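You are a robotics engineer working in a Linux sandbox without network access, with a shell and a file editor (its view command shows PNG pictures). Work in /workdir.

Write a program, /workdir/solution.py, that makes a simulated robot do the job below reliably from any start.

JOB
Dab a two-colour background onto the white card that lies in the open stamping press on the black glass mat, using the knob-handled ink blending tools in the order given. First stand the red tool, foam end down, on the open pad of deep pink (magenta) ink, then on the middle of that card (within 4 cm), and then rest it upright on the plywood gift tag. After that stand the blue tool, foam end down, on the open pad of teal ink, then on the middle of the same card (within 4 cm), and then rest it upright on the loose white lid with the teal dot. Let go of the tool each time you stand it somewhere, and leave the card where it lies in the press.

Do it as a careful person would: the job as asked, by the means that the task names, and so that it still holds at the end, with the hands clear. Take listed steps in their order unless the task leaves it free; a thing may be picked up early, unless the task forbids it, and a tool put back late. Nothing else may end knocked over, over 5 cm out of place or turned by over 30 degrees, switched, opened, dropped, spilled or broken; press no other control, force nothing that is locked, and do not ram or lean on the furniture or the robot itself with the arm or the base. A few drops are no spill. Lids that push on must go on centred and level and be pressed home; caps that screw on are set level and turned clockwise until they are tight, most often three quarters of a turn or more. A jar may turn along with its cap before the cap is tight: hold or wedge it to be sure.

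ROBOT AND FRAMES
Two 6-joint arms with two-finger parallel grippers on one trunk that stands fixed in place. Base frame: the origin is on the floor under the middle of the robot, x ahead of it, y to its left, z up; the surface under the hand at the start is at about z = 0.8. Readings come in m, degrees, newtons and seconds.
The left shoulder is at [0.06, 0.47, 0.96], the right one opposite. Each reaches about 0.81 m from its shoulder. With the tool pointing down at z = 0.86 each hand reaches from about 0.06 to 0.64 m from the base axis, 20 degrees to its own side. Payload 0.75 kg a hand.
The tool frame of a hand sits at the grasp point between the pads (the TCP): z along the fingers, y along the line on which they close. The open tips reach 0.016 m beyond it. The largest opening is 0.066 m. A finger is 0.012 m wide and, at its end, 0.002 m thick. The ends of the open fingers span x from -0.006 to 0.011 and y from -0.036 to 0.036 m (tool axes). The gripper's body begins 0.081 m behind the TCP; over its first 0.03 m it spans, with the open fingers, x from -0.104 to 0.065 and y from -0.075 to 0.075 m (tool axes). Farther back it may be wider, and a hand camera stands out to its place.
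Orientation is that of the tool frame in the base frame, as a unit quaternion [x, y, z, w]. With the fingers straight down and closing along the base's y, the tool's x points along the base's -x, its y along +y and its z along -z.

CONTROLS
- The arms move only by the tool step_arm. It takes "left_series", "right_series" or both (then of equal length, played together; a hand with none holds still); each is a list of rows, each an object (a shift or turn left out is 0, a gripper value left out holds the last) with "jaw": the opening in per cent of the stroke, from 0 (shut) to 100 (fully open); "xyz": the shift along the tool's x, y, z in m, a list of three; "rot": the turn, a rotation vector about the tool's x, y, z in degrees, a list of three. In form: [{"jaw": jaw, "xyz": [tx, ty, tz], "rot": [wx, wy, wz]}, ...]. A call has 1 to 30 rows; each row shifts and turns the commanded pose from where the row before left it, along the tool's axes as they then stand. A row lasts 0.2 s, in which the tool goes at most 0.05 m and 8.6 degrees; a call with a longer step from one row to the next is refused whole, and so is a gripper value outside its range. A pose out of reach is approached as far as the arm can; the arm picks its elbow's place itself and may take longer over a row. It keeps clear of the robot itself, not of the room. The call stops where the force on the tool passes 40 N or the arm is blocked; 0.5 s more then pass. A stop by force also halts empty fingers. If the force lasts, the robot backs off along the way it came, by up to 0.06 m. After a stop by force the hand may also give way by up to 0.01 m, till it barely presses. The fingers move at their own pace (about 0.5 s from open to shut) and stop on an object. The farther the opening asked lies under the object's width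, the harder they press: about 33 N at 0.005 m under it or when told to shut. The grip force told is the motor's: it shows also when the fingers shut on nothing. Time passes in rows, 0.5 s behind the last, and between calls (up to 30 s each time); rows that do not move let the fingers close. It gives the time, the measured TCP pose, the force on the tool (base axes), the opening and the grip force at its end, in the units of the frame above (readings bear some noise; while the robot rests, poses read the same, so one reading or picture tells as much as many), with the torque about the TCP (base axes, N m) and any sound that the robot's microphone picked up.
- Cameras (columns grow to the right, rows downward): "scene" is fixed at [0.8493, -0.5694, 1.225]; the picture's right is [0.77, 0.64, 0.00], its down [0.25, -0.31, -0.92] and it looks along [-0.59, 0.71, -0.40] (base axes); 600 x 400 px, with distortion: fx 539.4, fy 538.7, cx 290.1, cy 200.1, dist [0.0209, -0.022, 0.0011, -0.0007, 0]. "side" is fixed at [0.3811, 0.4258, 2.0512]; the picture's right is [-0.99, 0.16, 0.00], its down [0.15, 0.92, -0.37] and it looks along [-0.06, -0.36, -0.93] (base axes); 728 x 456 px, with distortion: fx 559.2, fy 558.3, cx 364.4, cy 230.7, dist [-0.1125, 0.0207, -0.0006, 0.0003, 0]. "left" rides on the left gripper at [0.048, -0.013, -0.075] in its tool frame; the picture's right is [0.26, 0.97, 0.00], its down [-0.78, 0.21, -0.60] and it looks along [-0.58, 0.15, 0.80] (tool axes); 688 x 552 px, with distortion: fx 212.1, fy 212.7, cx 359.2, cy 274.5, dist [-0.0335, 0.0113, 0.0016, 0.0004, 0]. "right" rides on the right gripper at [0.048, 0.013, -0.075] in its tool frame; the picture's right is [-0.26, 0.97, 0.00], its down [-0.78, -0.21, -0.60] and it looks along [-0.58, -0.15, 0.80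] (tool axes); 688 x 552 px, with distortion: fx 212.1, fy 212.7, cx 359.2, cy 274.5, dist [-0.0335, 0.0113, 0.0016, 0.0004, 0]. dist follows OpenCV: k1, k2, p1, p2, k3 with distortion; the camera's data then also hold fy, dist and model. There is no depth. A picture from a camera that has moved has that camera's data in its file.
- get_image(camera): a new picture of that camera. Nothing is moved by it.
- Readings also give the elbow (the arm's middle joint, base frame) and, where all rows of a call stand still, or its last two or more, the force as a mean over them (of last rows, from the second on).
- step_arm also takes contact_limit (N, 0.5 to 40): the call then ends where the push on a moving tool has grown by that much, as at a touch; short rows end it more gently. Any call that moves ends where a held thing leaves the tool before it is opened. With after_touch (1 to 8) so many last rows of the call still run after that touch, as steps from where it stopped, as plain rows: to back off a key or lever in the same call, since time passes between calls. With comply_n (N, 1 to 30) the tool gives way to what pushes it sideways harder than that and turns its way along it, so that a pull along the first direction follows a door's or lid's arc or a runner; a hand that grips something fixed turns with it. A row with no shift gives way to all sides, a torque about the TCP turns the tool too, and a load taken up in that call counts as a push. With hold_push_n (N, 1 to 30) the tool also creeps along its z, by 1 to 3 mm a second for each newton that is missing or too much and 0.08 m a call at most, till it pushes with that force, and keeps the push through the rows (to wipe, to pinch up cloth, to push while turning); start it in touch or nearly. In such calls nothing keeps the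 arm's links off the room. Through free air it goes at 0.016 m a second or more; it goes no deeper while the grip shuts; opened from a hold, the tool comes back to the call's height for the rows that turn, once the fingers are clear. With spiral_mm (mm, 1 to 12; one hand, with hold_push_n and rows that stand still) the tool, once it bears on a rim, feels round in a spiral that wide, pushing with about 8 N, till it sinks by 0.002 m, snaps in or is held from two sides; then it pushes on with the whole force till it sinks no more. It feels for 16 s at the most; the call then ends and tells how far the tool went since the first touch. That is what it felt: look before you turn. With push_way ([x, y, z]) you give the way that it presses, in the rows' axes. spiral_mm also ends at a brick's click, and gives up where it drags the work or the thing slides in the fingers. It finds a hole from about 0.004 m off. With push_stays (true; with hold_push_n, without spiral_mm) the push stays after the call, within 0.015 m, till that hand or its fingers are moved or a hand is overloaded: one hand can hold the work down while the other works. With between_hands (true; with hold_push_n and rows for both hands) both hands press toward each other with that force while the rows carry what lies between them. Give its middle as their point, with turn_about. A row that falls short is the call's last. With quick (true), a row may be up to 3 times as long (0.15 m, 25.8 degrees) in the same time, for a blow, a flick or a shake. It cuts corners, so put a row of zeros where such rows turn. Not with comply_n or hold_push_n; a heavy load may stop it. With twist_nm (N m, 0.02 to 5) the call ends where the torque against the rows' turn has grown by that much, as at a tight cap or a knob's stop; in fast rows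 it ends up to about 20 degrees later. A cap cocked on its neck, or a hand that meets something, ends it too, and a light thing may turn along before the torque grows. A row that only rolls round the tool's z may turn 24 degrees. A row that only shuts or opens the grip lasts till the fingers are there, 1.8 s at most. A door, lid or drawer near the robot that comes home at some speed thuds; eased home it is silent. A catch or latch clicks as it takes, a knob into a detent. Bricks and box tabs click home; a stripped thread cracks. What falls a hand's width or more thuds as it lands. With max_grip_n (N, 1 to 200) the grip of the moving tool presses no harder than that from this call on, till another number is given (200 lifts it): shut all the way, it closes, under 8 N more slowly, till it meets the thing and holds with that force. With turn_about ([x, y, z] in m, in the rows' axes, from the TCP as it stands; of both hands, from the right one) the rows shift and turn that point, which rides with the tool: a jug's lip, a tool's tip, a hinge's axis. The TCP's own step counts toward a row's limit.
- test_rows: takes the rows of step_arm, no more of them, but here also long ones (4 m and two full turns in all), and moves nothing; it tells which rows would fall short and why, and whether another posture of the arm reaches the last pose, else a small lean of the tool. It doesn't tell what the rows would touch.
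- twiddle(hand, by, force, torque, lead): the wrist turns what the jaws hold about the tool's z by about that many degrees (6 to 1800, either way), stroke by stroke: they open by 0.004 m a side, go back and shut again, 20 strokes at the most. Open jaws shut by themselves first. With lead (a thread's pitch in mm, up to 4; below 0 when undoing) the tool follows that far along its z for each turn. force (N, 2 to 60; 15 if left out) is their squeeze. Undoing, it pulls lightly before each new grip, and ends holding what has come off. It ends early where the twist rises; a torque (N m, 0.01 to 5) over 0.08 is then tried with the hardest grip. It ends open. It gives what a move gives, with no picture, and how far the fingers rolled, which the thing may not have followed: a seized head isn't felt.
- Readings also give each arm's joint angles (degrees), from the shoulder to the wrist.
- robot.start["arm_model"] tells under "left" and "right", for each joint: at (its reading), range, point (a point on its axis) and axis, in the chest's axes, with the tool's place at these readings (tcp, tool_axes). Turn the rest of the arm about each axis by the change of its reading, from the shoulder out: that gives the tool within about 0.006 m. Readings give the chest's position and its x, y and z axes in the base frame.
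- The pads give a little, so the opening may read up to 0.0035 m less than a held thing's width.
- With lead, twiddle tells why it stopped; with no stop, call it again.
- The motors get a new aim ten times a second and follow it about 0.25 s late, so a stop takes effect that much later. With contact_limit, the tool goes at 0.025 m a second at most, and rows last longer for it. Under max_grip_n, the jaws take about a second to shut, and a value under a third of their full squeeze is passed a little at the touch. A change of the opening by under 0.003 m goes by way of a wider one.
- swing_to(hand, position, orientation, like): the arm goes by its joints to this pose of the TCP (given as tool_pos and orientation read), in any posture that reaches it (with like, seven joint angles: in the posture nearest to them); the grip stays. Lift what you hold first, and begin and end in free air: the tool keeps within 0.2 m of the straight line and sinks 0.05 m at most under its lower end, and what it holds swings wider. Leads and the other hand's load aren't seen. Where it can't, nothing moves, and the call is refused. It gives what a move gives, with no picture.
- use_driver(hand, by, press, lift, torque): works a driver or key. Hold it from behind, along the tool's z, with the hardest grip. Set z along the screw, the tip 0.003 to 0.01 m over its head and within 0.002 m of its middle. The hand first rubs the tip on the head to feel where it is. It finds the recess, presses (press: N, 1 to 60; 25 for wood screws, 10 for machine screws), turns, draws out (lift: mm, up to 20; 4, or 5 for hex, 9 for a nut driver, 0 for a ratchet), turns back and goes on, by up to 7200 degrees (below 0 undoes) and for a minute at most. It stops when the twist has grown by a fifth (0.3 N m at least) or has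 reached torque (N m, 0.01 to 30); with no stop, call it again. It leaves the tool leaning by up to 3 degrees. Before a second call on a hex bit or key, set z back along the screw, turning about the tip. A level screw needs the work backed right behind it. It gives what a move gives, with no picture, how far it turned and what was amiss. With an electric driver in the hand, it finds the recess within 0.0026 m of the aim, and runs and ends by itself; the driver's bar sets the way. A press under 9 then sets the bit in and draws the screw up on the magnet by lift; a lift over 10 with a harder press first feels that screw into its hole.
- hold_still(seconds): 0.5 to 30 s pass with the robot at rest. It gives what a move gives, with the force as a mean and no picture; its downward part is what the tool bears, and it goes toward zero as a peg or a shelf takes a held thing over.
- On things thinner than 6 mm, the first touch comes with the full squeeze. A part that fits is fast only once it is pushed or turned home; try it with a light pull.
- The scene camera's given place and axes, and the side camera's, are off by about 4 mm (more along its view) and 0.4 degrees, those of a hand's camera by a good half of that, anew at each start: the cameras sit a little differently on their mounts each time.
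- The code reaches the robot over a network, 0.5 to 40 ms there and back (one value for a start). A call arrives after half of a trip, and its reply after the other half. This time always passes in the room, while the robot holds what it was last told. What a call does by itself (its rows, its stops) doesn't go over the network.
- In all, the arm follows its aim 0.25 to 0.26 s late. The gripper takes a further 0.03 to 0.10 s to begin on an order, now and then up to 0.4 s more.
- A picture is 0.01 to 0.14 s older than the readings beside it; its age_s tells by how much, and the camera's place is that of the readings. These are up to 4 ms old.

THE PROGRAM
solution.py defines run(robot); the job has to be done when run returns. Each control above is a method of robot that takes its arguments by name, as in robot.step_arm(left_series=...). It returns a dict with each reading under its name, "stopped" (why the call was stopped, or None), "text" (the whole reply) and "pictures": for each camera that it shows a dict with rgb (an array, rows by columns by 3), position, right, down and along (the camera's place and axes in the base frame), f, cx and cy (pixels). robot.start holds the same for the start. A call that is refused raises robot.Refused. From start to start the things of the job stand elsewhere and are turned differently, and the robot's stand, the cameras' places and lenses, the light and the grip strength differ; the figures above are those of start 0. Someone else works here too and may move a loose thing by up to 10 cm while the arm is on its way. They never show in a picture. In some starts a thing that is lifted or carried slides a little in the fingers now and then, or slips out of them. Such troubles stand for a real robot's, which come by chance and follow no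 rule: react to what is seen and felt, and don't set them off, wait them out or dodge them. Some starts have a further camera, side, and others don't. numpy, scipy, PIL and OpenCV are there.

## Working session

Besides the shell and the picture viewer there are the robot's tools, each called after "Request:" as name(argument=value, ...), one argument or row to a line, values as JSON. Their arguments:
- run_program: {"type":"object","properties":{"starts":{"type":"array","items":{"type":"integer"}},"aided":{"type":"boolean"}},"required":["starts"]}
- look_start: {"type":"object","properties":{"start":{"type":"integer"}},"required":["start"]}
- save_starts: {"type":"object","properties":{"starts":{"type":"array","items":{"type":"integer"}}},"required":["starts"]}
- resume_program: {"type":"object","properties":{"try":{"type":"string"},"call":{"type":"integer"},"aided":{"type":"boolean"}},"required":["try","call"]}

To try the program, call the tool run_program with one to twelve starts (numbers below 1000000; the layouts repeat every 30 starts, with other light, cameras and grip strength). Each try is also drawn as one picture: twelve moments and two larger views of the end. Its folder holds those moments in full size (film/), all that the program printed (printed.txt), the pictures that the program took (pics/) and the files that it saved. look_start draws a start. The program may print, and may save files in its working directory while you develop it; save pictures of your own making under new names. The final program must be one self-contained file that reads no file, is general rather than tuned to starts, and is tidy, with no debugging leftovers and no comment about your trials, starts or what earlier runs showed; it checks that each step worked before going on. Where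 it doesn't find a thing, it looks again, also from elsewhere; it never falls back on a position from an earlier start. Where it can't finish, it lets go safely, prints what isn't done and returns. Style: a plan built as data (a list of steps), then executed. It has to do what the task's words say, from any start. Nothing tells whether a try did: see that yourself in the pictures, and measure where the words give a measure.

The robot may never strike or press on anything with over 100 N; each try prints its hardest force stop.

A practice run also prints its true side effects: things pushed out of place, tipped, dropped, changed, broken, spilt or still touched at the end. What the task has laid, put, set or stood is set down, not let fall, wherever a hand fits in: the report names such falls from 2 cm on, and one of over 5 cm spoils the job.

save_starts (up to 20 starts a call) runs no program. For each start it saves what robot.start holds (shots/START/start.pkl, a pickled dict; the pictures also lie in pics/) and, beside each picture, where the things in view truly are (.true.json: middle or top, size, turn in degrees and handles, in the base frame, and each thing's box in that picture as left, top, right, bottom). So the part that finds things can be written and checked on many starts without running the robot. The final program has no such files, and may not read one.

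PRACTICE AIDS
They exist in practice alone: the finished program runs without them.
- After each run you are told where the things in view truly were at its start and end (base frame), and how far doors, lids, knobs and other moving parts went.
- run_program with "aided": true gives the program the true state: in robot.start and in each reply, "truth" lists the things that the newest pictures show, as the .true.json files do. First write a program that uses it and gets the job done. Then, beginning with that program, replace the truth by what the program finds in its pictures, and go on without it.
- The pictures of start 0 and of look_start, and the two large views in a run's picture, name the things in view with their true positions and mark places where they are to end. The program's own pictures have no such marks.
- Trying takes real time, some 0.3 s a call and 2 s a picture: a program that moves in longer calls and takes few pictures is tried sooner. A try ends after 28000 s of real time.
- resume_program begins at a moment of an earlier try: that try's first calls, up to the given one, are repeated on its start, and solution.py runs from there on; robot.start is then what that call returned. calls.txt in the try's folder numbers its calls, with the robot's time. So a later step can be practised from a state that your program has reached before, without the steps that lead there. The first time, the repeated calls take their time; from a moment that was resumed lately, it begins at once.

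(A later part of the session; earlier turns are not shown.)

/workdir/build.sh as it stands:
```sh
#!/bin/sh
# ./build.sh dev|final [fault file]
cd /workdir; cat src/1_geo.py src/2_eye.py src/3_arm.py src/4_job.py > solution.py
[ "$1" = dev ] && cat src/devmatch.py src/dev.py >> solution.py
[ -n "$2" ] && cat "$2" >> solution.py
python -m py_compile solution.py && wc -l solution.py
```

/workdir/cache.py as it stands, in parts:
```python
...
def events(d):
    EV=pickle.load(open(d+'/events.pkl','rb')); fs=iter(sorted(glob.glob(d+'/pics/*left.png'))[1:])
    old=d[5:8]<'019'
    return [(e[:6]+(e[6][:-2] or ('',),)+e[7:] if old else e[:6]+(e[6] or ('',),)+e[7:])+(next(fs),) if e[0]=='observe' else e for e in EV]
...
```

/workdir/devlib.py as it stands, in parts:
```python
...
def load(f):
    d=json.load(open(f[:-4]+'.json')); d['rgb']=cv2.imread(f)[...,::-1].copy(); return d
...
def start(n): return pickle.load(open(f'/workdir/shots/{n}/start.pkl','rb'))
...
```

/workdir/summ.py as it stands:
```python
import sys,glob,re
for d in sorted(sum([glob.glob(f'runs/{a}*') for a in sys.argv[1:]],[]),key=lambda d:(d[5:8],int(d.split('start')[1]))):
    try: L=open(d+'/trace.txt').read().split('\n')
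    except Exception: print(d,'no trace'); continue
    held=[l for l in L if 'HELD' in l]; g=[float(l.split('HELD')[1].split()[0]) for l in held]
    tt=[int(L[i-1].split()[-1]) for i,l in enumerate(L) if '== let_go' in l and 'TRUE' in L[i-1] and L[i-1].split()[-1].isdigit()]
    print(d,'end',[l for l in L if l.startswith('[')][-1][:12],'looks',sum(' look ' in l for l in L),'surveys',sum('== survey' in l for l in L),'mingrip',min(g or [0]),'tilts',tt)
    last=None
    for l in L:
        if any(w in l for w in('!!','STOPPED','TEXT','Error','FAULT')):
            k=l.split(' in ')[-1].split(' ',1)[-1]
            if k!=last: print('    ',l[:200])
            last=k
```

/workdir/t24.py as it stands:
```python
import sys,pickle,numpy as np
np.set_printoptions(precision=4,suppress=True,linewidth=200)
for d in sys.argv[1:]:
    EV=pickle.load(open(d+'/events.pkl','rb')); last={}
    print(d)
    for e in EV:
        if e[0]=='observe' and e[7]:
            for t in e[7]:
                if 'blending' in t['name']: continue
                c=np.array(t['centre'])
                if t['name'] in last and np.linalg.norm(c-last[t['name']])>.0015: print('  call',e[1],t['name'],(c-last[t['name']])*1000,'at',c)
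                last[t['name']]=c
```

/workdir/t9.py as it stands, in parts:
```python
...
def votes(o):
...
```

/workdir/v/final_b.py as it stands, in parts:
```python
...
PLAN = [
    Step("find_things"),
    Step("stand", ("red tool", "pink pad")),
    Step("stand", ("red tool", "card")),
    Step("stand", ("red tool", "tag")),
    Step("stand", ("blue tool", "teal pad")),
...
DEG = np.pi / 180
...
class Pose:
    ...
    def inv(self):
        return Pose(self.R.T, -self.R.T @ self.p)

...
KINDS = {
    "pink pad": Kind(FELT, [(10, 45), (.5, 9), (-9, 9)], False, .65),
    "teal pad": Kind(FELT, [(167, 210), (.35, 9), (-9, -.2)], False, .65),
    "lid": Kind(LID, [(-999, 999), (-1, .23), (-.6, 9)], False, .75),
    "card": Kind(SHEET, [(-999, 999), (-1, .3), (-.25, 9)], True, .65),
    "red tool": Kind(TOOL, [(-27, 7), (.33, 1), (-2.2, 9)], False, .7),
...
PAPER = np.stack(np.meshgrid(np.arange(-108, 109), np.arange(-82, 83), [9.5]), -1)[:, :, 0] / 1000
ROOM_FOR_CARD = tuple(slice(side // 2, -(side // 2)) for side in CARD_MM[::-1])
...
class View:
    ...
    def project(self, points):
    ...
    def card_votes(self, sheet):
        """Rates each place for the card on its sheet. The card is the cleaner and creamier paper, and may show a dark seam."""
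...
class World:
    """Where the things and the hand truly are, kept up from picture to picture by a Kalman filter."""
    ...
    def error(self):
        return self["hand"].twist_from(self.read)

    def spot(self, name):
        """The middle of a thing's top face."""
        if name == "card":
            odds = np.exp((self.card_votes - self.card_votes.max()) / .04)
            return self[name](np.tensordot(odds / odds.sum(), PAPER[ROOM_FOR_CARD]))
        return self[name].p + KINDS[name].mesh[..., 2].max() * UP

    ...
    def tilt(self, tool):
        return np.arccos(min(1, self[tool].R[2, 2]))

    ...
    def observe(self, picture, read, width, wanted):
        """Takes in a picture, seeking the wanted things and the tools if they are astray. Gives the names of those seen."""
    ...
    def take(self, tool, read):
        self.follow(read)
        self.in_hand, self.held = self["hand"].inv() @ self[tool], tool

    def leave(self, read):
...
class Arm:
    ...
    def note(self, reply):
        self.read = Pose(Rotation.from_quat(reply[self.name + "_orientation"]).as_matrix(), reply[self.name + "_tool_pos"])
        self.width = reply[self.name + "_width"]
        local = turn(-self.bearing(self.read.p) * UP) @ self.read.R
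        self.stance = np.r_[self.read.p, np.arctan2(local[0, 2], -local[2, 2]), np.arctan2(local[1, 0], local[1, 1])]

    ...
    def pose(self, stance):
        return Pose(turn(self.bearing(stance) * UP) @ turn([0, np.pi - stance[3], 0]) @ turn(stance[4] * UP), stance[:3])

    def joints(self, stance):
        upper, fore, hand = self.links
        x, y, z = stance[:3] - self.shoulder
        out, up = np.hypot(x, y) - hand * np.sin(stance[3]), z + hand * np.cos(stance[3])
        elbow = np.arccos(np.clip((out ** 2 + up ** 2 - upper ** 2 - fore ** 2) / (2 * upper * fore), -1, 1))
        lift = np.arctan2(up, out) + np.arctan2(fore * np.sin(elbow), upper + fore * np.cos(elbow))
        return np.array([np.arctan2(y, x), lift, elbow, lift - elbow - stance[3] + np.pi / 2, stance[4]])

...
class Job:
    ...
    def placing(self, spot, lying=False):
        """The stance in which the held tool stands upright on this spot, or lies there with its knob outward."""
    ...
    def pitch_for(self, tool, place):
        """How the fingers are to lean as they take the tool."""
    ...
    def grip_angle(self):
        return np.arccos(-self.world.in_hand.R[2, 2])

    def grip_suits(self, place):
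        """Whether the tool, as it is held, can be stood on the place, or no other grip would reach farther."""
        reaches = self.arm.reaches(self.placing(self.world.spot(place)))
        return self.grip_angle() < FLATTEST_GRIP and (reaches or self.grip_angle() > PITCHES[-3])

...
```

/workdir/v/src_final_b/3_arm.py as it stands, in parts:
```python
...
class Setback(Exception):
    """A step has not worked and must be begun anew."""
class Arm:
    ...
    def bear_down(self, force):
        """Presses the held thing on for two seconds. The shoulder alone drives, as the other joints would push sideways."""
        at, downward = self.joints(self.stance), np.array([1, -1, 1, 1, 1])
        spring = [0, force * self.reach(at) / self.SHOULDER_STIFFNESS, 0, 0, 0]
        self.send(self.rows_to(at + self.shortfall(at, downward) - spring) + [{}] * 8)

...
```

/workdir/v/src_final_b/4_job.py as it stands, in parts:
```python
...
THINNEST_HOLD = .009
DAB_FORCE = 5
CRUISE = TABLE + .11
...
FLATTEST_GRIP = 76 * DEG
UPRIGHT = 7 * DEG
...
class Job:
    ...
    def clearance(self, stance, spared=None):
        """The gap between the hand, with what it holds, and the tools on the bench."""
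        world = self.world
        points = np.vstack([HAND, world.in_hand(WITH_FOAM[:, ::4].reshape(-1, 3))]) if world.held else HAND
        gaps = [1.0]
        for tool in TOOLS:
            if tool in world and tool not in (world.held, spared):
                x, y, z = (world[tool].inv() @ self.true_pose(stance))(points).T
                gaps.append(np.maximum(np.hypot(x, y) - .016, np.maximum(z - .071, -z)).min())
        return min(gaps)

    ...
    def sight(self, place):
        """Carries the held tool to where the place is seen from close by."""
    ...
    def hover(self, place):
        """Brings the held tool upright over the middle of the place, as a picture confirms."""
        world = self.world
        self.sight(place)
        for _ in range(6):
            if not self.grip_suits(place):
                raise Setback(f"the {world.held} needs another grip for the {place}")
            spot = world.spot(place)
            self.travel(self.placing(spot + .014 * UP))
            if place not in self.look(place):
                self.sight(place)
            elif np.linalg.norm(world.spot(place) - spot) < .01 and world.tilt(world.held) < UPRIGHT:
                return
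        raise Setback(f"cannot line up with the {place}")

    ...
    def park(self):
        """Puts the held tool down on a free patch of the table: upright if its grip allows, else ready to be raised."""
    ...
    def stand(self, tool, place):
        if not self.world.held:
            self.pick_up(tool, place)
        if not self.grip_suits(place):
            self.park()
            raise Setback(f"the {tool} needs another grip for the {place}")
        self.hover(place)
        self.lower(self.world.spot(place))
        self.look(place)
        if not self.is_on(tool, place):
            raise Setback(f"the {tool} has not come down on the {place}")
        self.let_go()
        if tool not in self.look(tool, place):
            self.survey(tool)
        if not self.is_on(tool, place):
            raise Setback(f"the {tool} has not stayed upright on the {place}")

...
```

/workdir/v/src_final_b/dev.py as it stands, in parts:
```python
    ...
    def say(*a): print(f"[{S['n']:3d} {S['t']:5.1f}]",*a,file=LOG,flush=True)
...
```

```bash
cd /workdir && python3 - <<'E'
import cv2,numpy as np,glob
fs=sorted(glob.glob('runs/036_start160010/pics/*left.png')); ims=[]
for n in ('027','033','038','040','043','048'):
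    im=cv2.imread(f'runs/036_start160010/pics/{n}_left.png')[:330,150:600].copy(); cv2.putText(im,n,(5,20),0,.6,(0,255,255),2); ims.append(im)
cv2.imwrite('v/a.png',np.vstack([np.hstack(ims[:3]),np.hstack(ims[3:])]))
E
cat runs/036_start160010/pics/043_left.json | head -c 900; echo; awk '$4=="get_image"{print $1}' runs/036_start160010/calls.txt | head -20 | tr '\n' ' '
```

```text
{"position": [0.4143, 0.1148, 0.8796], "right": [0.5472, 0.8105, -0.2094], "down": [0.1469, 0.1533, 0.9772], "along": [0.8241, -0.5654, -0.0351], "f": 212.1, "cx": 359.2, "cy": 274.5, "fy": 212.7, "dist": [-0.0335, 0.0113, 0.0016, 0.0004, 0], "model": "radial", "age_s": 0.015}
4 6 8 10 12 15 17 19 22 27 29 31 33 35 39 41 51 53 55 57 
```

View /workdir/v/a.png

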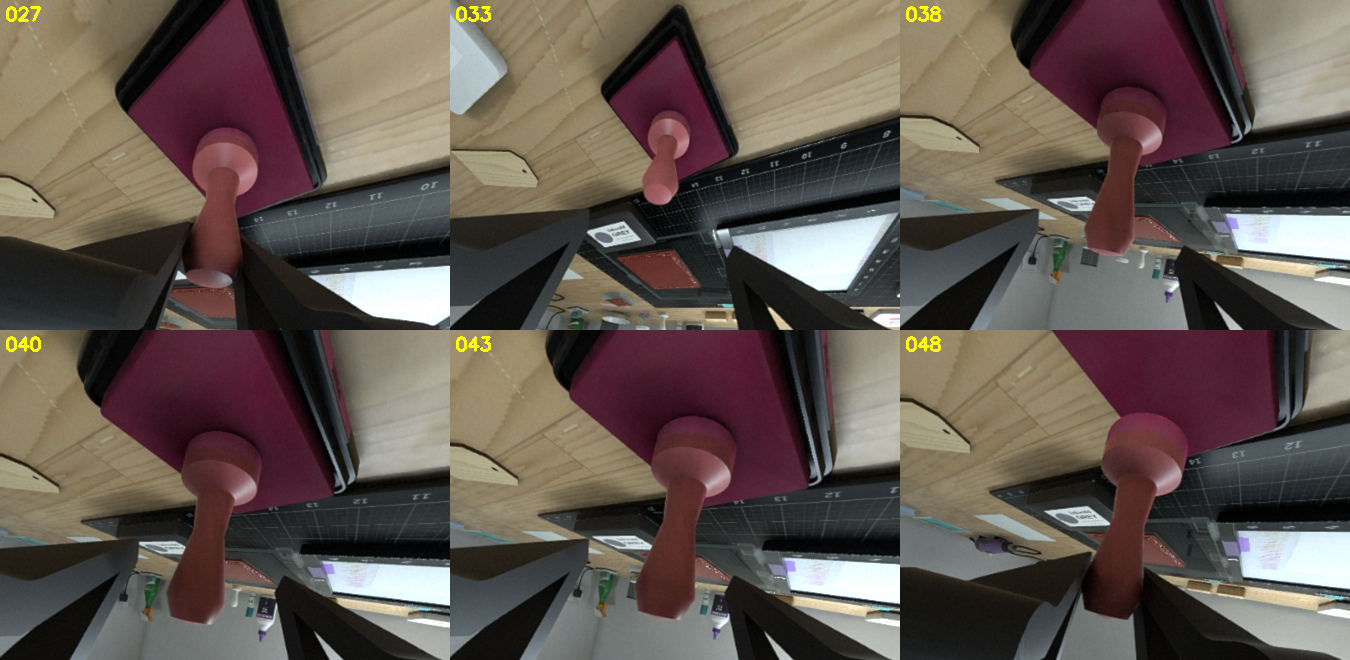

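```bash
cd /workdir && cat devlib.py | head -40; cat > t26.py <<'E'
# replay the final program's World on a final run's pictures (read pose from the camera pose), up to the first park
import sys,glob,json,pickle,cv2,numpy as np
sys.path.insert(0,'v'); import importlib
S=importlib.import_module('final_b'); globals().update({k:v for k,v in vars(S).items() if not k.startswith('__')})
np.set_printoptions(precision=1,suppress=True,linewidth=200)
e=pickle.load(open('runs/035_start20/events.pkl','rb'))[0]
cam=lambda p:Pose(Rotation.from_matrix(np.array([p['right'],p['down'],p['along']]).T).as_matrix(),p['position'])
mount=Pose(e[3],e[4]).inv()@cam(e[2])
class R: start=pickle.load(open('shots/20/start.pkl','rb'))
J=Job(R); W=J.world; A=J.arm; d='runs/036_start160010/pics/'
seq=[('004',tuple(KINDS)),('007',tuple(KINDS)),('010',('red tool',)),('012',('red tool',)),('014',('red tool',)),'take',('018',()),('021',('pink pad',)),('023',('pink pad',)),('027',('pink pad',)),'leave',('033',('red tool','pink pad')),('036',('red tool',)),('038',('red tool',)),('040',('red tool',)),('043',('red tool',)),'take',('048',())]
for s in seq:
    if s=='take': W.take('red tool',read); continue
    if s=='leave': W.leave(read); continue
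    pic=json.load(open(d+s[0]+'_left.json')); pic['rgb']=cv2.imread(d+s[0]+'_left.png')[...,::-1].copy(); read=cam(pic)@mount.inv()
    if s[0]=='004': W=J.world=World(read)
    A.note({'left_orientation':Rotation.from_matrix(read.R).as_quat(),'left_tool_pos':read.p,'left_width':.02})
    seen=W.observe(pic,read,.02 if W.held else .066,s[1]); x=''
    if 'card' in W:
        x=f"card {W.spot('card')*1000} pitch_for {J.pitch_for('red tool','card')/DEG:.1f}"
        if W.held: st=J.placing(W.spot('card')); x+=f" grip {J.grip_angle()/DEG:.1f} placing pitch {st[3]/DEG:.1f} elbow {A.joints(st)[2]/DEG:.1f} suits {J.grip_suits('card')}"
    print(s[0],W.error[:3]/DEG,W.error[3:]*1000,'pitch %.1f'%(A.stance[3]/DEG),x)
E
python3 t26.py
```

```text
import json,glob,pickle,time,warnings
exec(open('/workdir/src/1_geo.py').read()+open('/workdir/src/2_eye.py').read()+open('/workdir/src/3_arm.py').read()+open('/workdir/src/devmatch.py').read())
from sheet import sheet
np.set_printoptions(suppress=True,linewidth=220,precision=1)
def load(f):
    d=json.load(open(f[:-4]+'.json')); d['rgb']=cv2.imread(f)[...,::-1].copy(); return d
def truth(n):
    T={}
    for f in glob.glob(f'/workdir/shots/{n if n<40 else n%30}/pics/*.true.json'):
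        for t in json.load(open(f))['things']: T[(t['name'],tuple(t['centre']))]=t
    T=list(T.values()); N={'pink ink pad':'pink pad','teal ink pad':'teal pad','teal ink pad lid':'lid','plywood gift tag':'tag','scrap paper sheet':'card'}
    out={N[t['name']]:np.array(t['centre']) for t in T if t['name'] in N}
    if 'card' not in out and 'card panel' in [t['name'] for t in T]: out['card']=np.array([t for t in T if t['name']=='card panel'][0]['centre'])+[.031,-.022,0]
    b,r=sorted([np.array(t['centre']) for t in T if 'blending' in t['name']],key=lambda p:p[0]); out['blue tool'],out['red tool']=b,r
    return out
def start(n): return pickle.load(open(f'/workdir/shots/{n}/start.pkl','rb'))
def read_of(st,h='left'): return Pose(Rotation.from_quat(st[h+'_orientation']).as_matrix(),st[h+'_tool_pos'])
def cam_of(p): return Pose(Rotation.from_matrix(np.array([p['right'],p['down'],p['along']]).T).as_matrix(),p['position'])
def draw(W,pic,seen,label=''):
    v=W.view; im=np.array(pic['rgb']).copy(); v.pose=W['hand']@W.mount
    im[(v.free>0)&(cv2.erode(v.free,np.ones((3,3)))==0)]=(255,255,0)
    for n in KINDS:
        if n in W:
            P=W['hand']@W.in_hand if n==W.held else W[n]
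            for a in v.project(v.outline(P(KINDS[n].mesh))[0]).round().astype(int):
                if (a>=0).all() and (a<v.size-1).all(): im[a[1]:a[1]+2,a[0]:a[0]+2]=(0,255,0) if n in seen else (255,0,0)
    cv2.putText(im,label,(5,330),0,.6,(255,255,255),2)
    return im[:340]
def brief(W,seen): return ' '.join(f"{n[:4]}{'*' if n in seen else ':'}{m.fits:.2f}/{m.shown:.1f}" for n,m in W.matches.items() if m.shown>0)
004 [-1.2 -4.  -0.3] [-1.6  0.5 -1.4] pitch 5.0 
007 [-1.8 -3.   0.5] [-1.7 -1.6  4.6] pitch 29.2 card [744.9 182.8 809.5] pitch_for 65.0
010 [-0.9 -3.   0.4] [-0.1 -1.1  4.2] pitch 26.7 card [738.5 186.3 809.6] pitch_for 60.0
012 [-1.  -2.9  0.3] [-0.7 -1.3  3.7] pitch 27.4 card [729.  188.7 809.7] pitch_for 55.0
014 [-1.  -3.   0.4] [-1.1 -1.1  3.6] pitch 27.1 card [738.  189.1 809.7] pitch_for 60.0
018 [-1.  -3.1  0.6] [-0.8 -1.4  3.1] pitch 26.8 card [739.8 189.3 809.8] pitch_for 60.0 grip 29.7 placing pitch 26.5 elbow 0.0 suits False
021 [-2.2 -2.9  0.7] [-2.3 -3.7  1.2] pitch 26.5 card [736.1 190.6 809.9] pitch_for 60.0 grip 30.3 placing pitch 26.8 elbow 0.0 suits False
023 [-1.6 -3.1  0.7] [-1.5 -3.3  2.2] pitch 27.0 card [731.7 190.4 809.8] pitch_for 57.5 grip 28.8 placing pitch 25.4 elbow 0.0 suits False
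027 [-1.6 -2.8  0.8] [-1.6 -3.3  1.8] pitch 26.3 card [729.8 190.  809.8] pitch_for 55.0 grip 28.9 placing pitch 25.7 elbow 0.0 suits False
033 [-1.5 -3.1  0.8] [-0.8 -2.1  2.9] pitch 26.2 card [726.8 190.3 809.8] pitch_for 55.0
036 [-2.9 -1.4 -0.8] [-3.5 -3.5  7.5] pitch 51.9 card [727.4 189.9 809.9] pitch_for 55.0
038 [-2.2 -2.2 -0.1] [-3.5 -2.9  7.2] pitch 52.5 card [728.9 189.6 810. ] pitch_for 55.0
040 [-1.6 -2.5  0.3] [-1.1  1.1  6.3] pitch 51.3 card [729.  187.2 810.1] pitch_for 55.0
043 [-1.8 -2.4  0.2] [-2.5 -0.3  7. ] pitch 52.3 card [749.3 187.9 810.1] pitch_for 65.0
048 [-2.  -2.3  0.5] [-3.7 -2.   7.9] pitch 52.4 card [773.7 189.1 810.1] pitch_for 70.0 grip 56.2 placing pitch 53.3 elbow 0.0 suits False
```

```bash
cd /workdir; nproc; cat > t27.py <<'E'
# collect per-view card votes with view quality from recorded dev runs -> votes.pkl
from devlib import *
from multiprocessing import Pool
cv2.setNumThreads(1)
def one(d):
    try:
        EV=pickle.load(open(d+'/events.pkl','rb')); fs=iter(sorted(glob.glob(d+'/pics/*left.png'))[1:]); W=None; rec=[]
        for e in EV:
            if e[0]=='take': W.take(e[1],Pose(e[2],e[3])); rec.append(('take',e[1])); continue
            if e[0]=='leave': W.leave(Pose(e[1],e[2])); rec.append(('leave',)); continue
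            if e[0]!='observe': getattr(W,e[0])(*e[1:]); continue
            _,n,pic,R,p,width,wanted,tr=e; pic=dict(pic,rgb=cv2.imread(next(fs))[...,::-1].copy()); W=W or World(Pose(R,p))
            b=W.card_votes.copy(); W.observe(pic,Pose(R,p),width,wanted); v=W.card_votes-b
            if abs(v).max()>0:
                c=W['card']; px=W.view.project(c(np.array([[0,0,.0095],[.001,0,.0095],[0,.001,.0095]]))); sv=np.linalg.svd(px[1:]-px[0],compute_uv=False)
                rec.append(('vote',v.astype(np.float32),sv,c.R.copy(),W.view.pose.p-c.p,tuple(wanted),W.held))
        return d,rec
    except Exception as x: return d,None
if __name__=='__main__':
    ds=[f[:-11] for r in ('014','016','018','020','022','024','025','027','033','035') for f in glob.glob(f'runs/{r}*/events.pkl')]
    with Pool(8) as P: out=[o for o in P.map(one,ds,1) if o[1]]
    pickle.dump(out,open('v/votes.pkl','wb')); print(len(ds),len(out))
E
time OMP_NUM_THREADS=1 OPENBLAS_NUM_THREADS=1 python3 t27.py
```

```text
2
Still running in the background as job /tmp/bash_jobs.1000/6ced4ed018a2 (pid 10076).
```

```bash
cd /workdir && cat /tmp/bash_jobs.1000/6ced4ed018a2/stdout; cat > t28.py <<'E'
from devlib import *
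out=pickle.load(open('v/votes.pkl','rb')); G=PAPER[ROOM_FOR_CARD]
def est(v): o=np.exp((v-v.max())/.04); return np.tensordot(o/o.sum(),G)
def err(v,R): return np.linalg.norm((R@est(v))[:2]-[-.031,.022])*1000
rows=[(r[2][1],r[2][0],err(r[1],r[3]),np.ptp(r[1])) for d,rec in out for r in rec if r[0]=='vote']; rows=np.array(rows)
print('single views: min px/mm bin, n, median err, share>25mm, median ptp')
for lo,hi in zip([0,.1,.15,.2,.3,.45,.7,1],[.1,.15,.2,.3,.45,.7,1,9]):
    m=(rows[:,0]>=lo)&(rows[:,0]<hi)
    if m.any(): print(lo,hi,m.sum(),np.median(rows[m,2]).round(1),(rows[m,2]>25).mean().round(2),np.median(rows[m,3]).round(2))
for name,w in dict(flat=lambda s:1,lin=lambda s:min(1,s[1]/.6),sq=lambda s:min(1,s[1]/.6)**2,area=lambda s:min(1,s[0]*s[1]/.6),cut=lambda s:s[1]>.25).items():
    E=[]
    for d,rec in out:
        v=np.zeros(G.shape[:2]); R=None; marks=[]; k=0
        for r in rec:
            if r[0]=='vote': v+=w(r[2])*r[1]; R=r[3]
            if r[0] in('take','leave'): marks.append(err(v,R) if R is not None else 99)
        if len(marks)>=10: E.append([marks[1],marks[2],marks[3],marks[9]])
    E=np.array(E); print(name.ljust(5),len(E),'after pad, at 2nd take, red on card, blue on card: p50',np.percentile(E,50,0),'p90',np.percentile(E,90,0),'max',E.max(0))
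E
python3 t28.py
```

```text
2
60 60
single views: min px/mm bin, n, median err, share>25mm, median ptp
0 0.1 68 24.0 0.43 0.32
0.1 0.15 226 27.4 0.53 0.3
0.15 0.2 335 25.3 0.51 0.33
0.2 0.3 662 20.2 0.42 0.37
0.3 0.45 329 4.4 0.26 0.58
0.45 0.7 159 3.4 0.04 1.06
0.7 1 782 4.4 0.02 1.07
1 9 550 6.4 0.05 1.0
flat  56 after pad, at 2nd take, red on card, blue on card: p50 [2.1 1.8 1.9 2.1] p90 [23.7 18.4  3.5  3.5] max [55.7 60.9  4.1  3.9]
lin   56 after pad, at 2nd take, red on card, blue on card: p50 [2.5 2.1 2.2 2.5] p90 [30.6 30.1  3.5  3.7] max [47.3 48.1  3.8  4.4]
sq    56 after pad, at 2nd take, red on card, blue on card: p50 [6.2 3.6 2.4 2.8] p90 [34.1 34.5  3.6  3.9] max [39.9 40.9  4.2 12.9]
area  56 after pad, at 2nd take, red on card, blue on card: p50 [3.  2.2 2.2 2.5] p90 [33.2 32.7  3.5  3.8] max [44.8 50.3  3.9  4.4]
cut   56 after pad, at 2nd take, red on card, blue on card: p50 [2.1 1.7 2.1 2.3] p90 [24.3 24.5  3.3  3.7] max [49.4 54.7  4.1  4.4]
```

```bash
cd /workdir && python3 - <<'E'
j=open('src/4_job.py').read()
old='''        world = self.world
        self.sight(place)
        for _ in range(6):
            if not self.grip_suits(place):
                raise Setback(f"the {world.held} needs another grip for the {place}")
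'''
new='''        world, tool = self.world, self.world.held
        if self.grip_angle() < FLATTEST_GRIP:
            self.sight(place)
        for _ in range(6):
            if not self.grip_suits(place):
                self.park()
                raise Setback(f"the {tool} needs another grip for the {place}")
'''
assert old in j; j=j.replace(old,new)
old='''        if not self.grip_suits(place):
            self.park()
            raise Setback(f"the {tool} needs another grip for the {place}")
        self.hover(place)
'''
assert j.count(old)==1; j=j.replace(old,"        self.hover(place)\n")
j=j.replace("and world.tilt(world.held) < UPRIGHT","and world.tilt(tool) < UPRIGHT").replace("DAB_FORCE = 5","DAB_FORCE = 7")
open('src/4_job.py','w').write(j)
a=open('src/3_arm.py').read()
a=a.replace("on for two seconds","on for three seconds").replace("- spring) + [{}] * 8)","- spring) + [{}] * 13)")
open('src/3_arm.py','w').write(a)
E
cat mkfault.py | head -50
```

```text
# python mkfault.py "{start: [(leg, kind, *args), ...]}" -> src/fault.py ; kinds: drop(frac,dpitch,dspin) shift(name,dx,dy) ; stop(leg)
import sys,pickle
F=eval(sys.argv[1]); M={}
for n,f in F.items():
    st=pickle.load(open(f'shots/{n}/start.pkl','rb')); M[tuple(st['left_tool_pos'])+tuple(st['right_tool_pos'])]=f
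open('src/fault.py','w').write('''
FAULTS=%r
def inject(robot,say,S):
    key=np.r_[robot.start['left_tool_pos'],robot.start['right_tool_pos']]
    todo=list(FAULTS[min(FAULTS,key=lambda k:np.linalg.norm(key-k))]); legs=[s.things for s in PLAN[1:7]]
    hov,pick,stand=Job.hover,Job.pick_up,Job.stand
    def due(kind,test):
        for f in todo:
            if f[1]==kind and test(legs[f[0]]): todo.remove(f); say('FAULT',f); return f
    def hover(J,place):
        f=due('drop',lambda l:l==(J.world.held,place))
        if f:
            a=J.arm.stance; b=J.placing(J.world.spot(place)+.04*UP); g=a+(b-a)*f[2]; g[2]=.905; J.travel(g)
            if f[3] or f[4]: J.arm.go(g+[0,0,0,f[3]*DEG,f[4]*DEG])
            J.arm.jaws(70,70,70,70); J.arm.go(J.arm.stance+[0,0,.03,0,0]); J.arm.jaws(0); J.arm.lost=True; raise Setback('injected slip')
        f=due('slip',lambda l:l==(J.world.held,place))
        if f:
            send=Arm.send
            def cut(A,rows,f=f,**k):
                Arm.send=send; n=max(2,int(len(rows)*f[2])); rows=rows[:n+2]; rows[n-1]=dict(rows[n-1],jaw=48)
                send(A,rows); A.lost=True; A.go(A.stance+[0,0,.02,0,0]); A.jaws(0); raise Setback('injected slip')
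            Arm.send=cut
        f=due('place',lambda l:l==(J.world.held,place))
        if f: J.world.belief.poses[place]=J.world[place].nudged(np.array([0,0,.3,f[2],f[3],0]))
        return hov(J,place)
    def pick_up(J,tool,place):
        f=due('tool',lambda l:l==(tool,place))
        if f: J.world.belief.poses[tool]=J.world[tool].nudged(np.array([0,0,0,f[2],f[3],0]))
        return pick(J,tool,place)
    def stand2(J,tool,place):
        if due('stop',lambda l:l==(tool,place)): raise SystemError('test over')
        return stand(J,tool,place)
    Job.hover,Job.pick_up,Job.stand=hover,pick_up,stand2
'''%M)
```

```bash
cd /workdir && python3 mkfault.py "{18:[],10:[(1,'drop',.3,25,0)],5:[(3,'drop',.1,25,30)],20:[(1,'place',.06,0)]}" && ./build.sh dev src/fault.py
```

```text
1113 solution.py
```

Request:
run_program(
  starts=[18,10,5,20],
  aided=true,
)

```text
start 18: the program ran to its end; ended at 212 s after 149 calls; force stops 0; side effects: none; picture: runs/037_start18/film.png
truly, at the start (base frame, m): ink blending tool middle [0.475, 0.16, 0.835], turned -88.0 degrees; pink ink pad middle [0.481, -0.041, 0.809], turned 3.0 degrees; card panel middle [0.717, 0.184, 0.81], its own corners [[0.646, 0.236, 0.81], [0.648, 0.127, 0.81], [0.789, 0.131, 0.81], [0.787, 0.24, 0.81]], 100% lying open; plywood gift tag middle [0.404, -0.202, 0.801], turned 63.0 degrees; ink blending tool middle [0.359, 0.217, 0.835], turned -83.0 degrees; teal ink pad middle [0.356, 0.111, 0.809], turned 175.0 degrees; teal ink pad lid middle [0.35, -0.08, 0.806], turned -90.0 degrees; grey ink pad lid middle [0.579, -0.072, 0.82], turned 2.0 degrees; grey ink pad middle [0.579, -0.072, 0.814], turned 2.0 degrees; background stamp middle [0.72, -0.064, 0.817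], turned -89.0 degrees; masking tape strip middle [0.692, 0.076, 0.813], turned -90.0 degrees; lilac ink pad middle [0.709, 0.346, 0.814], turned -105.0 degrees
truly, at the end (base frame, m): ink blending tool middle [0.404, -0.204, 0.838], turned -120.0 degrees; pink ink pad middle [0.481, -0.041, 0.809], turned 3.0 degrees; card panel middle [0.718, 0.184, 0.81], its own corners [[0.646, 0.237, 0.81], [0.648, 0.128, 0.81], [0.789, 0.131, 0.81], [0.787, 0.24, 0.81]], 100% lying open; plywood gift tag middle [0.404, -0.202, 0.801], turned 63.0 degrees; ink blending tool middle [0.35, -0.08, 0.848], turned -109.0 degrees; teal ink pad middle [0.353, 0.113, 0.809], turned 175.0 degrees; teal ink pad lid middle [0.35, -0.08, 0.806], turned -90.0 degrees; cleaning cloth middle [0.455, -0.674, 0.803], its own corners [[0.346, -0.577, 0.803], [0.355, -0.772, 0.803], [0.551, -0.764, 0.806], [0.543, -0.57, 0.803]], 100% lying open; grey ink pad lid middle [0.579, -0.072, 0.82], turned 2.0 degrees; grey ink pad middle [0.579, -0.072, 0.814], turned 2.0 degrees; masking tape strip middle [0.692, 0.076, 0.813], turned -90.0 degrees
truly, parts that move: stamping press lid turns from 0 (shut) to 181 (open) degrees: 181 at the start, 181 to 181 on the way, 181 at the end; tools drawer slides from 0 (shut) to 340 (open) mm: 0 at the start, 0 to 0 on the way, 0 at the end

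start 10: the program ran to its end; ended at 236 s after 174 calls; force stops 0; side effects: none; picture: runs/037_start10/film.png
truly, at the start (base frame, m): ink blending tool middle [0.462, 0.216, 0.835], turned 7.0 degrees; pink ink pad middle [0.418, 0.086, 0.809], turned -83.0 degrees; card panel middle [0.667, 0.234, 0.81], its own corners [[0.596, 0.286, 0.81], [0.598, 0.177, 0.81], [0.739, 0.181, 0.81], [0.737, 0.29, 0.81]], 100% lying open; plywood gift tag middle [0.413, -0.004, 0.801], turned -102.0 degrees; ink blending tool middle [0.298, 0.22, 0.835], turned 136.0 degrees; teal ink pad middle [0.275, 0.108, 0.809], turned -172.0 degrees; teal ink pad lid middle [0.3, -0.03, 0.806], turned -90.0 degrees; grey ink pad lid middle [0.529, -0.022, 0.82], turned 2.0 degrees; grey ink pad middle [0.529, -0.022, 0.814], turned 2.0 degrees; background stamp middle [0.67, -0.014, 0.817], turned -89.0 degrees; masking tape strip middle [0.642, 0.126, 0.813], turned -90.0 degrees; stamping press lid middle [0.699, 0.004, 0.812], turned to 181.0 degrees (shut 0.0, open 181.0); foam pad middle [0.699, -0.005, 0.807], its own corners [[0.586, 0.073, 0.807], [0.594, -0.093, 0.806], [0.812, -0.083, 0.807], [0.804, 0.083, 0.807]], 100% lying open; spare card panel middle [0.62, -0.3, 0.8], its own corners [[0.553, -0.243, 0.8], [0.547, -0.35, 0.8], [0.687, -0.358, 0.8], [0.693, -0.25, 0.8]], 100% lying open; lilac ink pad middle [0.659, 0.396, 0.814], turned -105.0 degrees; stamping press middle [0.698, 0.21, 0.812], turned -90.0 degrees
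truly, at the end (base frame, m): ink blending tool middle [0.415, -0.003, 0.838], turned -15.0 degrees; pink ink pad middle [0.418, 0.086, 0.809], turned -83.0 degrees; card panel middle [0.668, 0.234, 0.81], its own corners [[0.596, 0.287, 0.81], [0.598, 0.178, 0.81], [0.739, 0.181, 0.81], [0.737, 0.29, 0.81]], 100% lying open; plywood gift tag middle [0.413, -0.004, 0.801], turned -102.0 degrees; ink blending tool middle [0.3, -0.032, 0.848], turned 117.0 degrees; teal ink pad middle [0.275, 0.108, 0.809], turned -172.0 degrees; teal ink pad lid middle [0.3, -0.03, 0.806], turned -90.0 degrees; grey ink pad lid middle [0.529, -0.022, 0.82], turned 2.0 degrees; grey ink pad middle [0.529, -0.022, 0.814], turned 2.0 degrees; cleaning cloth middle [0.405, -0.624, 0.803], its own corners [[0.296, -0.527, 0.803], [0.305, -0.722, 0.803], [0.501, -0.714, 0.806], [0.493, -0.52, 0.803]], 100% lying open; masking tape strip middle [0.642, 0.126, 0.813], turned -90.0 degrees; scrap paper sheet middle [0.698, 0.212, 0.809], its own corners [[0.589, 0.295, 0.809], [0.59, 0.129, 0.809], [0.807, 0.13, 0.809], [0.806, 0.296, 0.809]], 100% lying open; stamping press middle [0.698, 0.21, 0.812], turned -90.0 degrees; glass craft mat middle [0.708, 0.156, 0.802], turned -90.0 degrees; background stamp middle [0.67, -0.013, 0.817], turned -89.0 degrees; lilac ink pad middle [0.659, 0.396, 0.814], turned -105.0 degrees
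truly, parts that move: stamping press lid turns from 0 (shut) to 181 (open) degrees: 181 at the start, 181 to 181 on the way, 181 at the end

start 5: the program ran to its end; ended at 228 s after 165 calls; force stops 0; side effects: none; picture: runs/037_start5/film.png
truly, at the start (base frame, m): ink blending tool middle [0.42, 0.226, 0.835], turned -44.0 degrees; pink ink pad middle [0.415, 0.11, 0.809], turned -90.0 degrees; card panel middle [0.667, 0.234, 0.81], its own corners [[0.596, 0.286, 0.81], [0.598, 0.177, 0.81], [0.739, 0.181, 0.81], [0.737, 0.29, 0.81]], 100% lying open; plywood gift tag middle [0.402, -0.168, 0.801], turned 140.0 degrees; ink blending tool middle [0.33, 0.261, 0.835], turned 6.0 degrees; teal ink pad middle [0.286, 0.141, 0.809], turned -168.0 degrees; teal ink pad lid middle [0.3, -0.03, 0.806], turned -90.0 degrees; grey ink pad lid middle [0.529, -0.022, 0.82], turned 2.0 degrees; grey ink pad middle [0.529, -0.022, 0.814], turned 2.0 degrees; background stamp middle [0.67, -0.014, 0.817], turned -89.0 degrees; masking tape strip middle [0.642, 0.126, 0.813], turned -90.0 degrees; stamping press lid middle [0.699, 0.004, 0.812], turned to 181.0 degrees (shut 0.0, open 181.0); foam pad middle [0.699, -0.005, 0.807], its own corners [[0.586, 0.073, 0.807], [0.594, -0.093, 0.806], [0.812, -0.083, 0.807], [0.804, 0.083, 0.807]], 100% lying open; spare card panel middle [0.62, -0.3, 0.8], its own corners [[0.553, -0.243, 0.8], [0.547, -0.35, 0.8], [0.687, -0.358, 0.8], [0.693, -0.25, 0.8]], 100% lying open; glass craft mat middle [0.708, 0.156, 0.802], turned -90.0 degrees; lilac ink pad middle [0.659, 0.396, 0.814], turned -105.0 degrees
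truly, at the end (base frame, m): ink blending tool middle [0.403, -0.169, 0.838], turned -61.0 degrees; pink ink pad middle [0.415, 0.11, 0.809], turned -90.0 degrees; card panel middle [0.667, 0.234, 0.81], its own corners [[0.596, 0.287, 0.81], [0.598, 0.178, 0.81], [0.739, 0.181, 0.81], [0.737, 0.29, 0.81]], 100% lying open; plywood gift tag middle [0.402, -0.168, 0.801], turned 140.0 degrees; ink blending tool middle [0.301, -0.029, 0.848], turned -133.0 degrees; teal ink pad middle [0.286, 0.141, 0.809], turned -168.0 degrees; teal ink pad lid middle [0.3, -0.03, 0.806], turned -90.0 degrees; grey ink pad lid middle [0.529, -0.022, 0.82], turned 2.0 degrees; grey ink pad middle [0.529, -0.022, 0.814], turned 2.0 degrees; cleaning cloth middle [0.405, -0.624, 0.803], its own corners [[0.296, -0.527, 0.803], [0.305, -0.722, 0.803], [0.501, -0.714, 0.806], [0.493, -0.52, 0.803]], 100% lying open; masking tape strip middle [0.642, 0.126, 0.813], turned -90.0 degrees; scrap paper sheet middle [0.698, 0.212, 0.809], its own corners [[0.589, 0.294, 0.809], [0.589, 0.129, 0.809], [0.807, 0.13, 0.809], [0.806, 0.295, 0.809]], 100% lying open; stamping press middle [0.698, 0.21, 0.812], turned -90.0 degrees; glass craft mat middle [0.708, 0.156, 0.802], turned -90.0 degrees; background stamp middle [0.67, -0.013, 0.817], turned -89.0 degrees; lilac ink pad middle [0.659, 0.396, 0.814], turned -105.0 degrees
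truly, parts that move: stamping press lid turns from 0 (shut) to 181 (open) degrees: 181 at the start, 181 to 181 on the way, 181 at the end

start 20: the program ran to its end; ended at 224 s after 155 calls; force stops 0; side effects: none; picture: runs/037_start20/film.png
truly, at the start (base frame, m): ink blending tool middle [0.511, 0.181, 0.835], turned -17.0 degrees; pink ink pad middle [0.483, 0.06, 0.809], turned 100.0 degrees; card panel middle [0.717, 0.184, 0.81], its own corners [[0.646, 0.236, 0.81], [0.648, 0.127, 0.81], [0.789, 0.131, 0.81], [0.787, 0.24, 0.81]], 100% lying open; plywood gift tag middle [0.454, -0.155, 0.801], turned -113.0 degrees; ink blending tool middle [0.358, 0.227, 0.835], turned -51.0 degrees; teal ink pad middle [0.321, 0.078, 0.809], turned 13.0 degrees; teal ink pad lid middle [0.35, -0.08, 0.806], turned -90.0 degrees; grey ink pad lid middle [0.579, -0.072, 0.82], turned 2.0 degrees; grey ink pad middle [0.579, -0.072, 0.814], turned 2.0 degrees; masking tape strip middle [0.692, 0.076, 0.813], turned -90.0 degrees; lilac ink pad middle [0.709, 0.346, 0.814], turned -105.0 degrees; stamping press middle [0.748, 0.16, 0.812], turned -90.0 degrees; scrap paper sheet middle [0.748, 0.162, 0.809], its own corners [[0.639, 0.244, 0.809], [0.64, 0.079, 0.809], [0.857, 0.08, 0.809], [0.856, 0.245, 0.809]], 100% lying open
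truly, at the end (base frame, m): ink blending tool middle [0.455, -0.159, 0.838], turned -36.0 degrees; pink ink pad middle [0.484, 0.061, 0.809], turned 100.0 degrees; card panel middle [0.717, 0.183, 0.81], its own corners [[0.645, 0.236, 0.81], [0.648, 0.127, 0.81], [0.789, 0.13, 0.81], [0.786, 0.239, 0.81]], 100% lying open; plywood gift tag middle [0.454, -0.155, 0.801], turned -113.0 degrees; ink blending tool middle [0.356, -0.078, 0.848], turned -75.0 degrees; teal ink pad middle [0.321, 0.078, 0.809], turned 13.0 degrees; teal ink pad lid middle [0.35, -0.08, 0.806], turned -90.0 degrees; grey ink pad lid middle [0.579, -0.072, 0.82], turned 2.0 degrees; cleaning cloth middle [0.455, -0.674, 0.803], its own corners [[0.346, -0.577, 0.803], [0.355, -0.772, 0.803], [0.551, -0.764, 0.806], [0.543, -0.57, 0.803]], 100% lying open; grey ink pad middle [0.579, -0.072, 0.814], turned 2.0 degrees; masking tape strip middle [0.692, 0.076, 0.813], turned -90.0 degrees
truly, parts that move: stamping press lid turns from 0 (shut) to 181 (open) degrees: 181 at the start, 181 to 181 on the way, 181 at the end
```

```bash
cd /workdir; python3 summ.py 037 | cut -c1-150; python3 t24.py runs/037_start*; python3 inks.py 037 | cut -c1-32; grep -h "bear_down" runs/037*/trace.txt | cut -c40-120; grep -h -E "FAULT|== park" runs/037*/trace.txt; grep -B8 -A6 "== let_go" runs/037_start20/trace.txt | tail -15 | cut -c1-200
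```

```text
runs/037_start5 end [165 228.0]  looks 59 surveys 4 mingrip 0.92 tilts [0, 0]
     [ 81 112.8] FAULT (3, 'drop', 0.1, 25, 30)
     [ 86 121.0] !! Setback in stand injected slip
runs/037_start10 end [174 236.3]  looks 62 surveys 4 mingrip 0.89 tilts [1, 1]
     [ 40  54.9] FAULT (1, 'drop', 0.3, 25, 0)
     [ 45  63.9] !! Setback in stand injected slip
runs/037_start18 end [149 211.5]  looks 54 surveys 3 mingrip 0.92 tilts [0, 1]
runs/037_start20 end [155 223.9]  looks 58 surveys 3 mingrip 0.82 tilts [1, 0]
     [ 39  56.2] FAULT (1, 'place', 0.06, 0)
runs/037_start10
runs/037_start18
  call 95 teal ink pad [-4.  2.  0.] at [0.352 0.113 0.809]
runs/037_start20
runs/037_start5
037_start10       [0.91 1.15]  p
037_start18       [1.21 1.35]  p
037_start20       [1.26 1.4 ]  p
037_start5        [1.02 1.03]  p
jump [ 0.2 -0.3 -0.3] F [-4.5, 3.8, 11.4]
jump [-0.9 -3.7 -0.8] F [-9.9, 2.8, 10.2]
jump [ 0.3  0.4 -0.8] F [-2.6, 2.2, 10.4]
jump [-0.5 -2.6 -1. ] F [-15.3, 4.6, 7.6]
mp [ 0.2 -0.1 -0.3] F [2.1, -3.5, 10.6]
mp [ 0.4 -0.5 -0.6] F [-8.1, 2.1, 11.0]
mp [-0.4 -0.6 -0.1] F [-4.4, 2.2, 9.9]
jump [ 1.8  1.9 -0.4] F [-2.2, 2.8, 11.4]
jump [ 0.1 -0.6 -0.7] F [-7.2, 4.1, 8.8]
jump [ 1.  -1.3 -0.5] F [-8.2, 1.4, 8.9]
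jump [ 1.   0.8 -0.7] F [0.0, 2.3, 11.2]
jump [ 1.1  1.6 -0.6] F [-9.7, 4.8, 11.4]
jump [ 0.3  0.3 -0.6] F [-3.5, 1.6, 11.4]
jump [ 0.3  1.2 -0.7] F [-5.0, 1.7, 11.5]
jump [ 0.   0.2 -0.8] F [0.9, -1.3, 9.0]
jump [ 0.5 -0.1 -0.9] F [-0.4, 0.7, 10.6]
[ 40  54.9] FAULT (1, 'drop', 0.3, 25, 0)
[ 39  56.2] FAULT (1, 'place', 0.06, 0)
[ 81 112.8] FAULT (3, 'drop', 0.1, 25, 30)
[134 190.7] == hover lid
[135 197.0] go [0.262, -0.076, 0.905] [51.3 -4.7] err [ 0.9 -1.4 -0.6] [0.1 0.1] e 89 F [-4.2, 14.4, 2.0] w 0.0198
[136 197.0] look [-3.4  0.1 -0.5] [-8.8 -3.4  8.3] lid*0.83/1.0 red *0.93/1.0 tag*0.95/0.8 HELD 1.00 knob [ 3.   0.4 -2.9] axis 56 tilt [ 0.8 -0.8] footz 0.8534 TRUE z 0.8535 tilt 0  
[137 199.6] go [0.365, -0.071, 0.878] [52.7 -3.3] err [ 0.3 -0.1  0.2] [-0.1 -0.3] e 80 F [-1.6, 2.7, 3.9] w 0.0198
[138 199.6] look [-3.6 -0.3 -0.8] [-6.  -0.8  8.1] lid*1.00/0.4 red *0.83/0.5 tag*1.00/0.4 HELD 0.95 knob [ 3.   0.3 -2.8] axis 56 tilt [-0.2 -0.2] footz 0.8264 TRUE z 0.8265 tilt 1  
[139 201.4] go [0.362, -0.073, 0.869] [52.7 -4. ] err [-1.   0.8 -1. ] [-0.4 -0.1] e 80 F [-2.3, 3.4, 6.2] w 0.0198
[140 203.1] go [0.362, -0.073, 0.86] [52.7 -4. ] err [ 1.  -1.   4.1] [ 0.5 -0.3] e 80 F [-3.9, 5.7, 7.3] w 0.0198
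[141 203.1] look [-3.3 -0.6 -0.6] [-3.8 -0.1  8.3] lid*1.00/0.5 red *0.83/0.4 tag*1.00/0.4 HELD 0.95 knob [ 3.3  0.1 -2.8] axis 57 tilt [ 0.4 -1.1] footz 0.8125 TRUE z 0.8125 tilt 0  
[141 203.1] == let_go
[143 205.2] jaws (0, 0, 0) 0.0207 3.6 jump [1.4 0.2 0.3] F [-1.2, 2.7, -0.6]
[144 206.8] jaws (42, 60, 100) 0.0658 0.1 jump [-1.2 -1.   0.3] F [-2.5, 4.9, -1.8]
[144 206.8] release () 0.0658 0.1 jump [-1.1 -1.6  0.8] F [-2.5, 4.9, -1.8]
[145 209.1] go [0.335, -0.027, 0.915] [53.3 -4.2] err [ 0.1 -0.7 -1.1] [-0. -0.] e 94 F [7.1, -14.1, -7.9] w 0.0658
[145 209.1] lag [-0.1  0.1  0.1  0.   0.   0.   0.  -0.  -0.   0.1]
[146 209.1] look [-2.8 -1.5  0.7] [-0.5  2.1  8. ] pink*0.97/0.4 lid*1.00/0.7 card*0.91/0.2 red *0.85/0.9 blue*1.00/1.0 tag*1.00/0.4   CARD [-29.2  20. ]
```

```bash
cd /workdir && cat > src/fault_grip.py <<'E'


def inject(robot,say,S):
    o=Job.pitch_for; todo={'card':30*DEG,'tag':78*DEG}; use={}
    pick=Job.pick_up
    def pick_up(J,tool,place):
        use.clear()
        if place in todo: use[place]=todo.pop(place); say('FAULT grip',place)
        return pick(J,tool,place)
    Job.pick_up=pick_up
    Job.pitch_for=lambda J,tool,place: use.get(place) or o(J,tool,place)
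    del PLAN[4:-1]
E
./build.sh dev src/fault_grip.py
```

```text
1092 solution.py
```

Request:
run_program(
  starts=[20],
  aided=true,
)

```text
start 20: the program ran to its end; ended at 179 s after 120 calls; force stops 0; side effects: none; picture: runs/038_start20/film.png
truly, at the start (base frame, m): ink blending tool middle [0.511, 0.181, 0.835], turned -17.0 degrees; pink ink pad middle [0.483, 0.06, 0.809], turned 100.0 degrees; card panel middle [0.717, 0.184, 0.81], its own corners [[0.646, 0.236, 0.81], [0.648, 0.127, 0.81], [0.789, 0.131, 0.81], [0.787, 0.24, 0.81]], 100% lying open; plywood gift tag middle [0.454, -0.155, 0.801], turned -113.0 degrees; ink blending tool middle [0.358, 0.227, 0.835], turned -51.0 degrees; teal ink pad middle [0.321, 0.078, 0.809], turned 13.0 degrees; teal ink pad lid middle [0.35, -0.08, 0.806], turned -90.0 degrees; grey ink pad lid middle [0.579, -0.072, 0.82], turned 2.0 degrees; grey ink pad middle [0.579, -0.072, 0.814], turned 2.0 degrees; masking tape strip middle [0.692, 0.076, 0.813], turned -90.0 degrees; lilac ink pad middle [0.709, 0.346, 0.814], turned -105.0 degrees; stamping press middle [0.748, 0.16, 0.812], turned -90.0 degrees; scrap paper sheet middle [0.748, 0.162, 0.809], its own corners [[0.639, 0.244, 0.809], [0.64, 0.079, 0.809], [0.857, 0.08, 0.809], [0.856, 0.245, 0.809]], 100% lying open
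truly, at the end (base frame, m): ink blending tool middle [0.453, -0.158, 0.838], turned -37.0 degrees; pink ink pad middle [0.483, 0.06, 0.809], turned 100.0 degrees; card panel middle [0.717, 0.184, 0.81], its own corners [[0.645, 0.237, 0.81], [0.648, 0.128, 0.81], [0.789, 0.132, 0.81], [0.786, 0.241, 0.81]], 100% lying open; plywood gift tag middle [0.454, -0.155, 0.801], turned -113.0 degrees; ink blending tool middle [0.358, 0.227, 0.835], turned -51.0 degrees; teal ink pad middle [0.321, 0.078, 0.809], turned 13.0 degrees; teal ink pad lid middle [0.35, -0.08, 0.806], turned -90.0 degrees; grey ink pad lid middle [0.579, -0.072, 0.82], turned 2.0 degrees; grey ink pad middle [0.579, -0.072, 0.814], turned 2.0 degrees; cleaning cloth middle [0.455, -0.674, 0.803], its own corners [[0.346, -0.577, 0.803], [0.355, -0.772, 0.803], [0.551, -0.764, 0.806], [0.543, -0.57, 0.803]], 100% lying open; masking tape strip middle [0.692, 0.076, 0.813], turned -90.0 degrees
truly, parts that move: stamping press lid turns from 0 (shut) to 181 (open) degrees: 181 at the start, 181 to 181 on the way, 181 at the end; embosser crank turns from 0 (shut) to 360 (open) degrees: 0 at the start, 0 to 0 on the way, 0 at the end; embossing folder leaf turns from 0 (shut) to 112 (open) degrees: -0 at the start, -0 to -0 on the way, -0 at the end; embosser platform slides from 0 (shut) to 252 (open) mm: 0 at the start, 0 to 0 on the way, 0 at the end
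```

```bash
cd /workdir && grep -E "==|!!|FAULT|STOP" runs/038_start20/trace.txt | cut -c1-120
```

```text
[  2   3.4] == survey pink pad teal pad lid card red tool blue tool tag
[  6   9.3] == stand red tool pink pad
[  6   9.3] == pick_up red tool pink pad
[ 15  21.6] == hover pink pad
[ 22  30.8] == let_go
[ 27  37.4] == stand red tool card
[ 27  37.4] FAULT grip card
[ 27  37.4] == pick_up red tool card
[ 37  50.7] == hover card
[ 39  54.2] == park
[ 43  64.5] == let_go
[ 47  71.3] !! Setback in hover the red tool needs another grip for the card
[ 47  71.3] !! Setback in stand the red tool needs another grip for the card
[ 47  71.3] == recover
[ 50  74.3] == stand red tool card
[ 50  74.3] == pick_up red tool card
[ 59  85.0] == hover card
[ 66  96.4] == let_go
[ 71 102.5] == stand red tool tag
[ 71 102.5] FAULT grip tag
[ 71 102.5] == pick_up red tool tag
[ 81 117.9] == hover tag
[ 81 117.9] == park
[ 85 128.0] == let_go
[ 89 133.5] !! Setback in hover the red tool needs another grip for the tag
[ 89 133.5] !! Setback in stand the red tool needs another grip for the tag
[ 89 133.5] == recover
[ 92 137.0] == stand red tool tag
[ 92 137.0] == pick_up red tool tag
[102 148.0] == hover tag
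[114 167.5] == let_go
```

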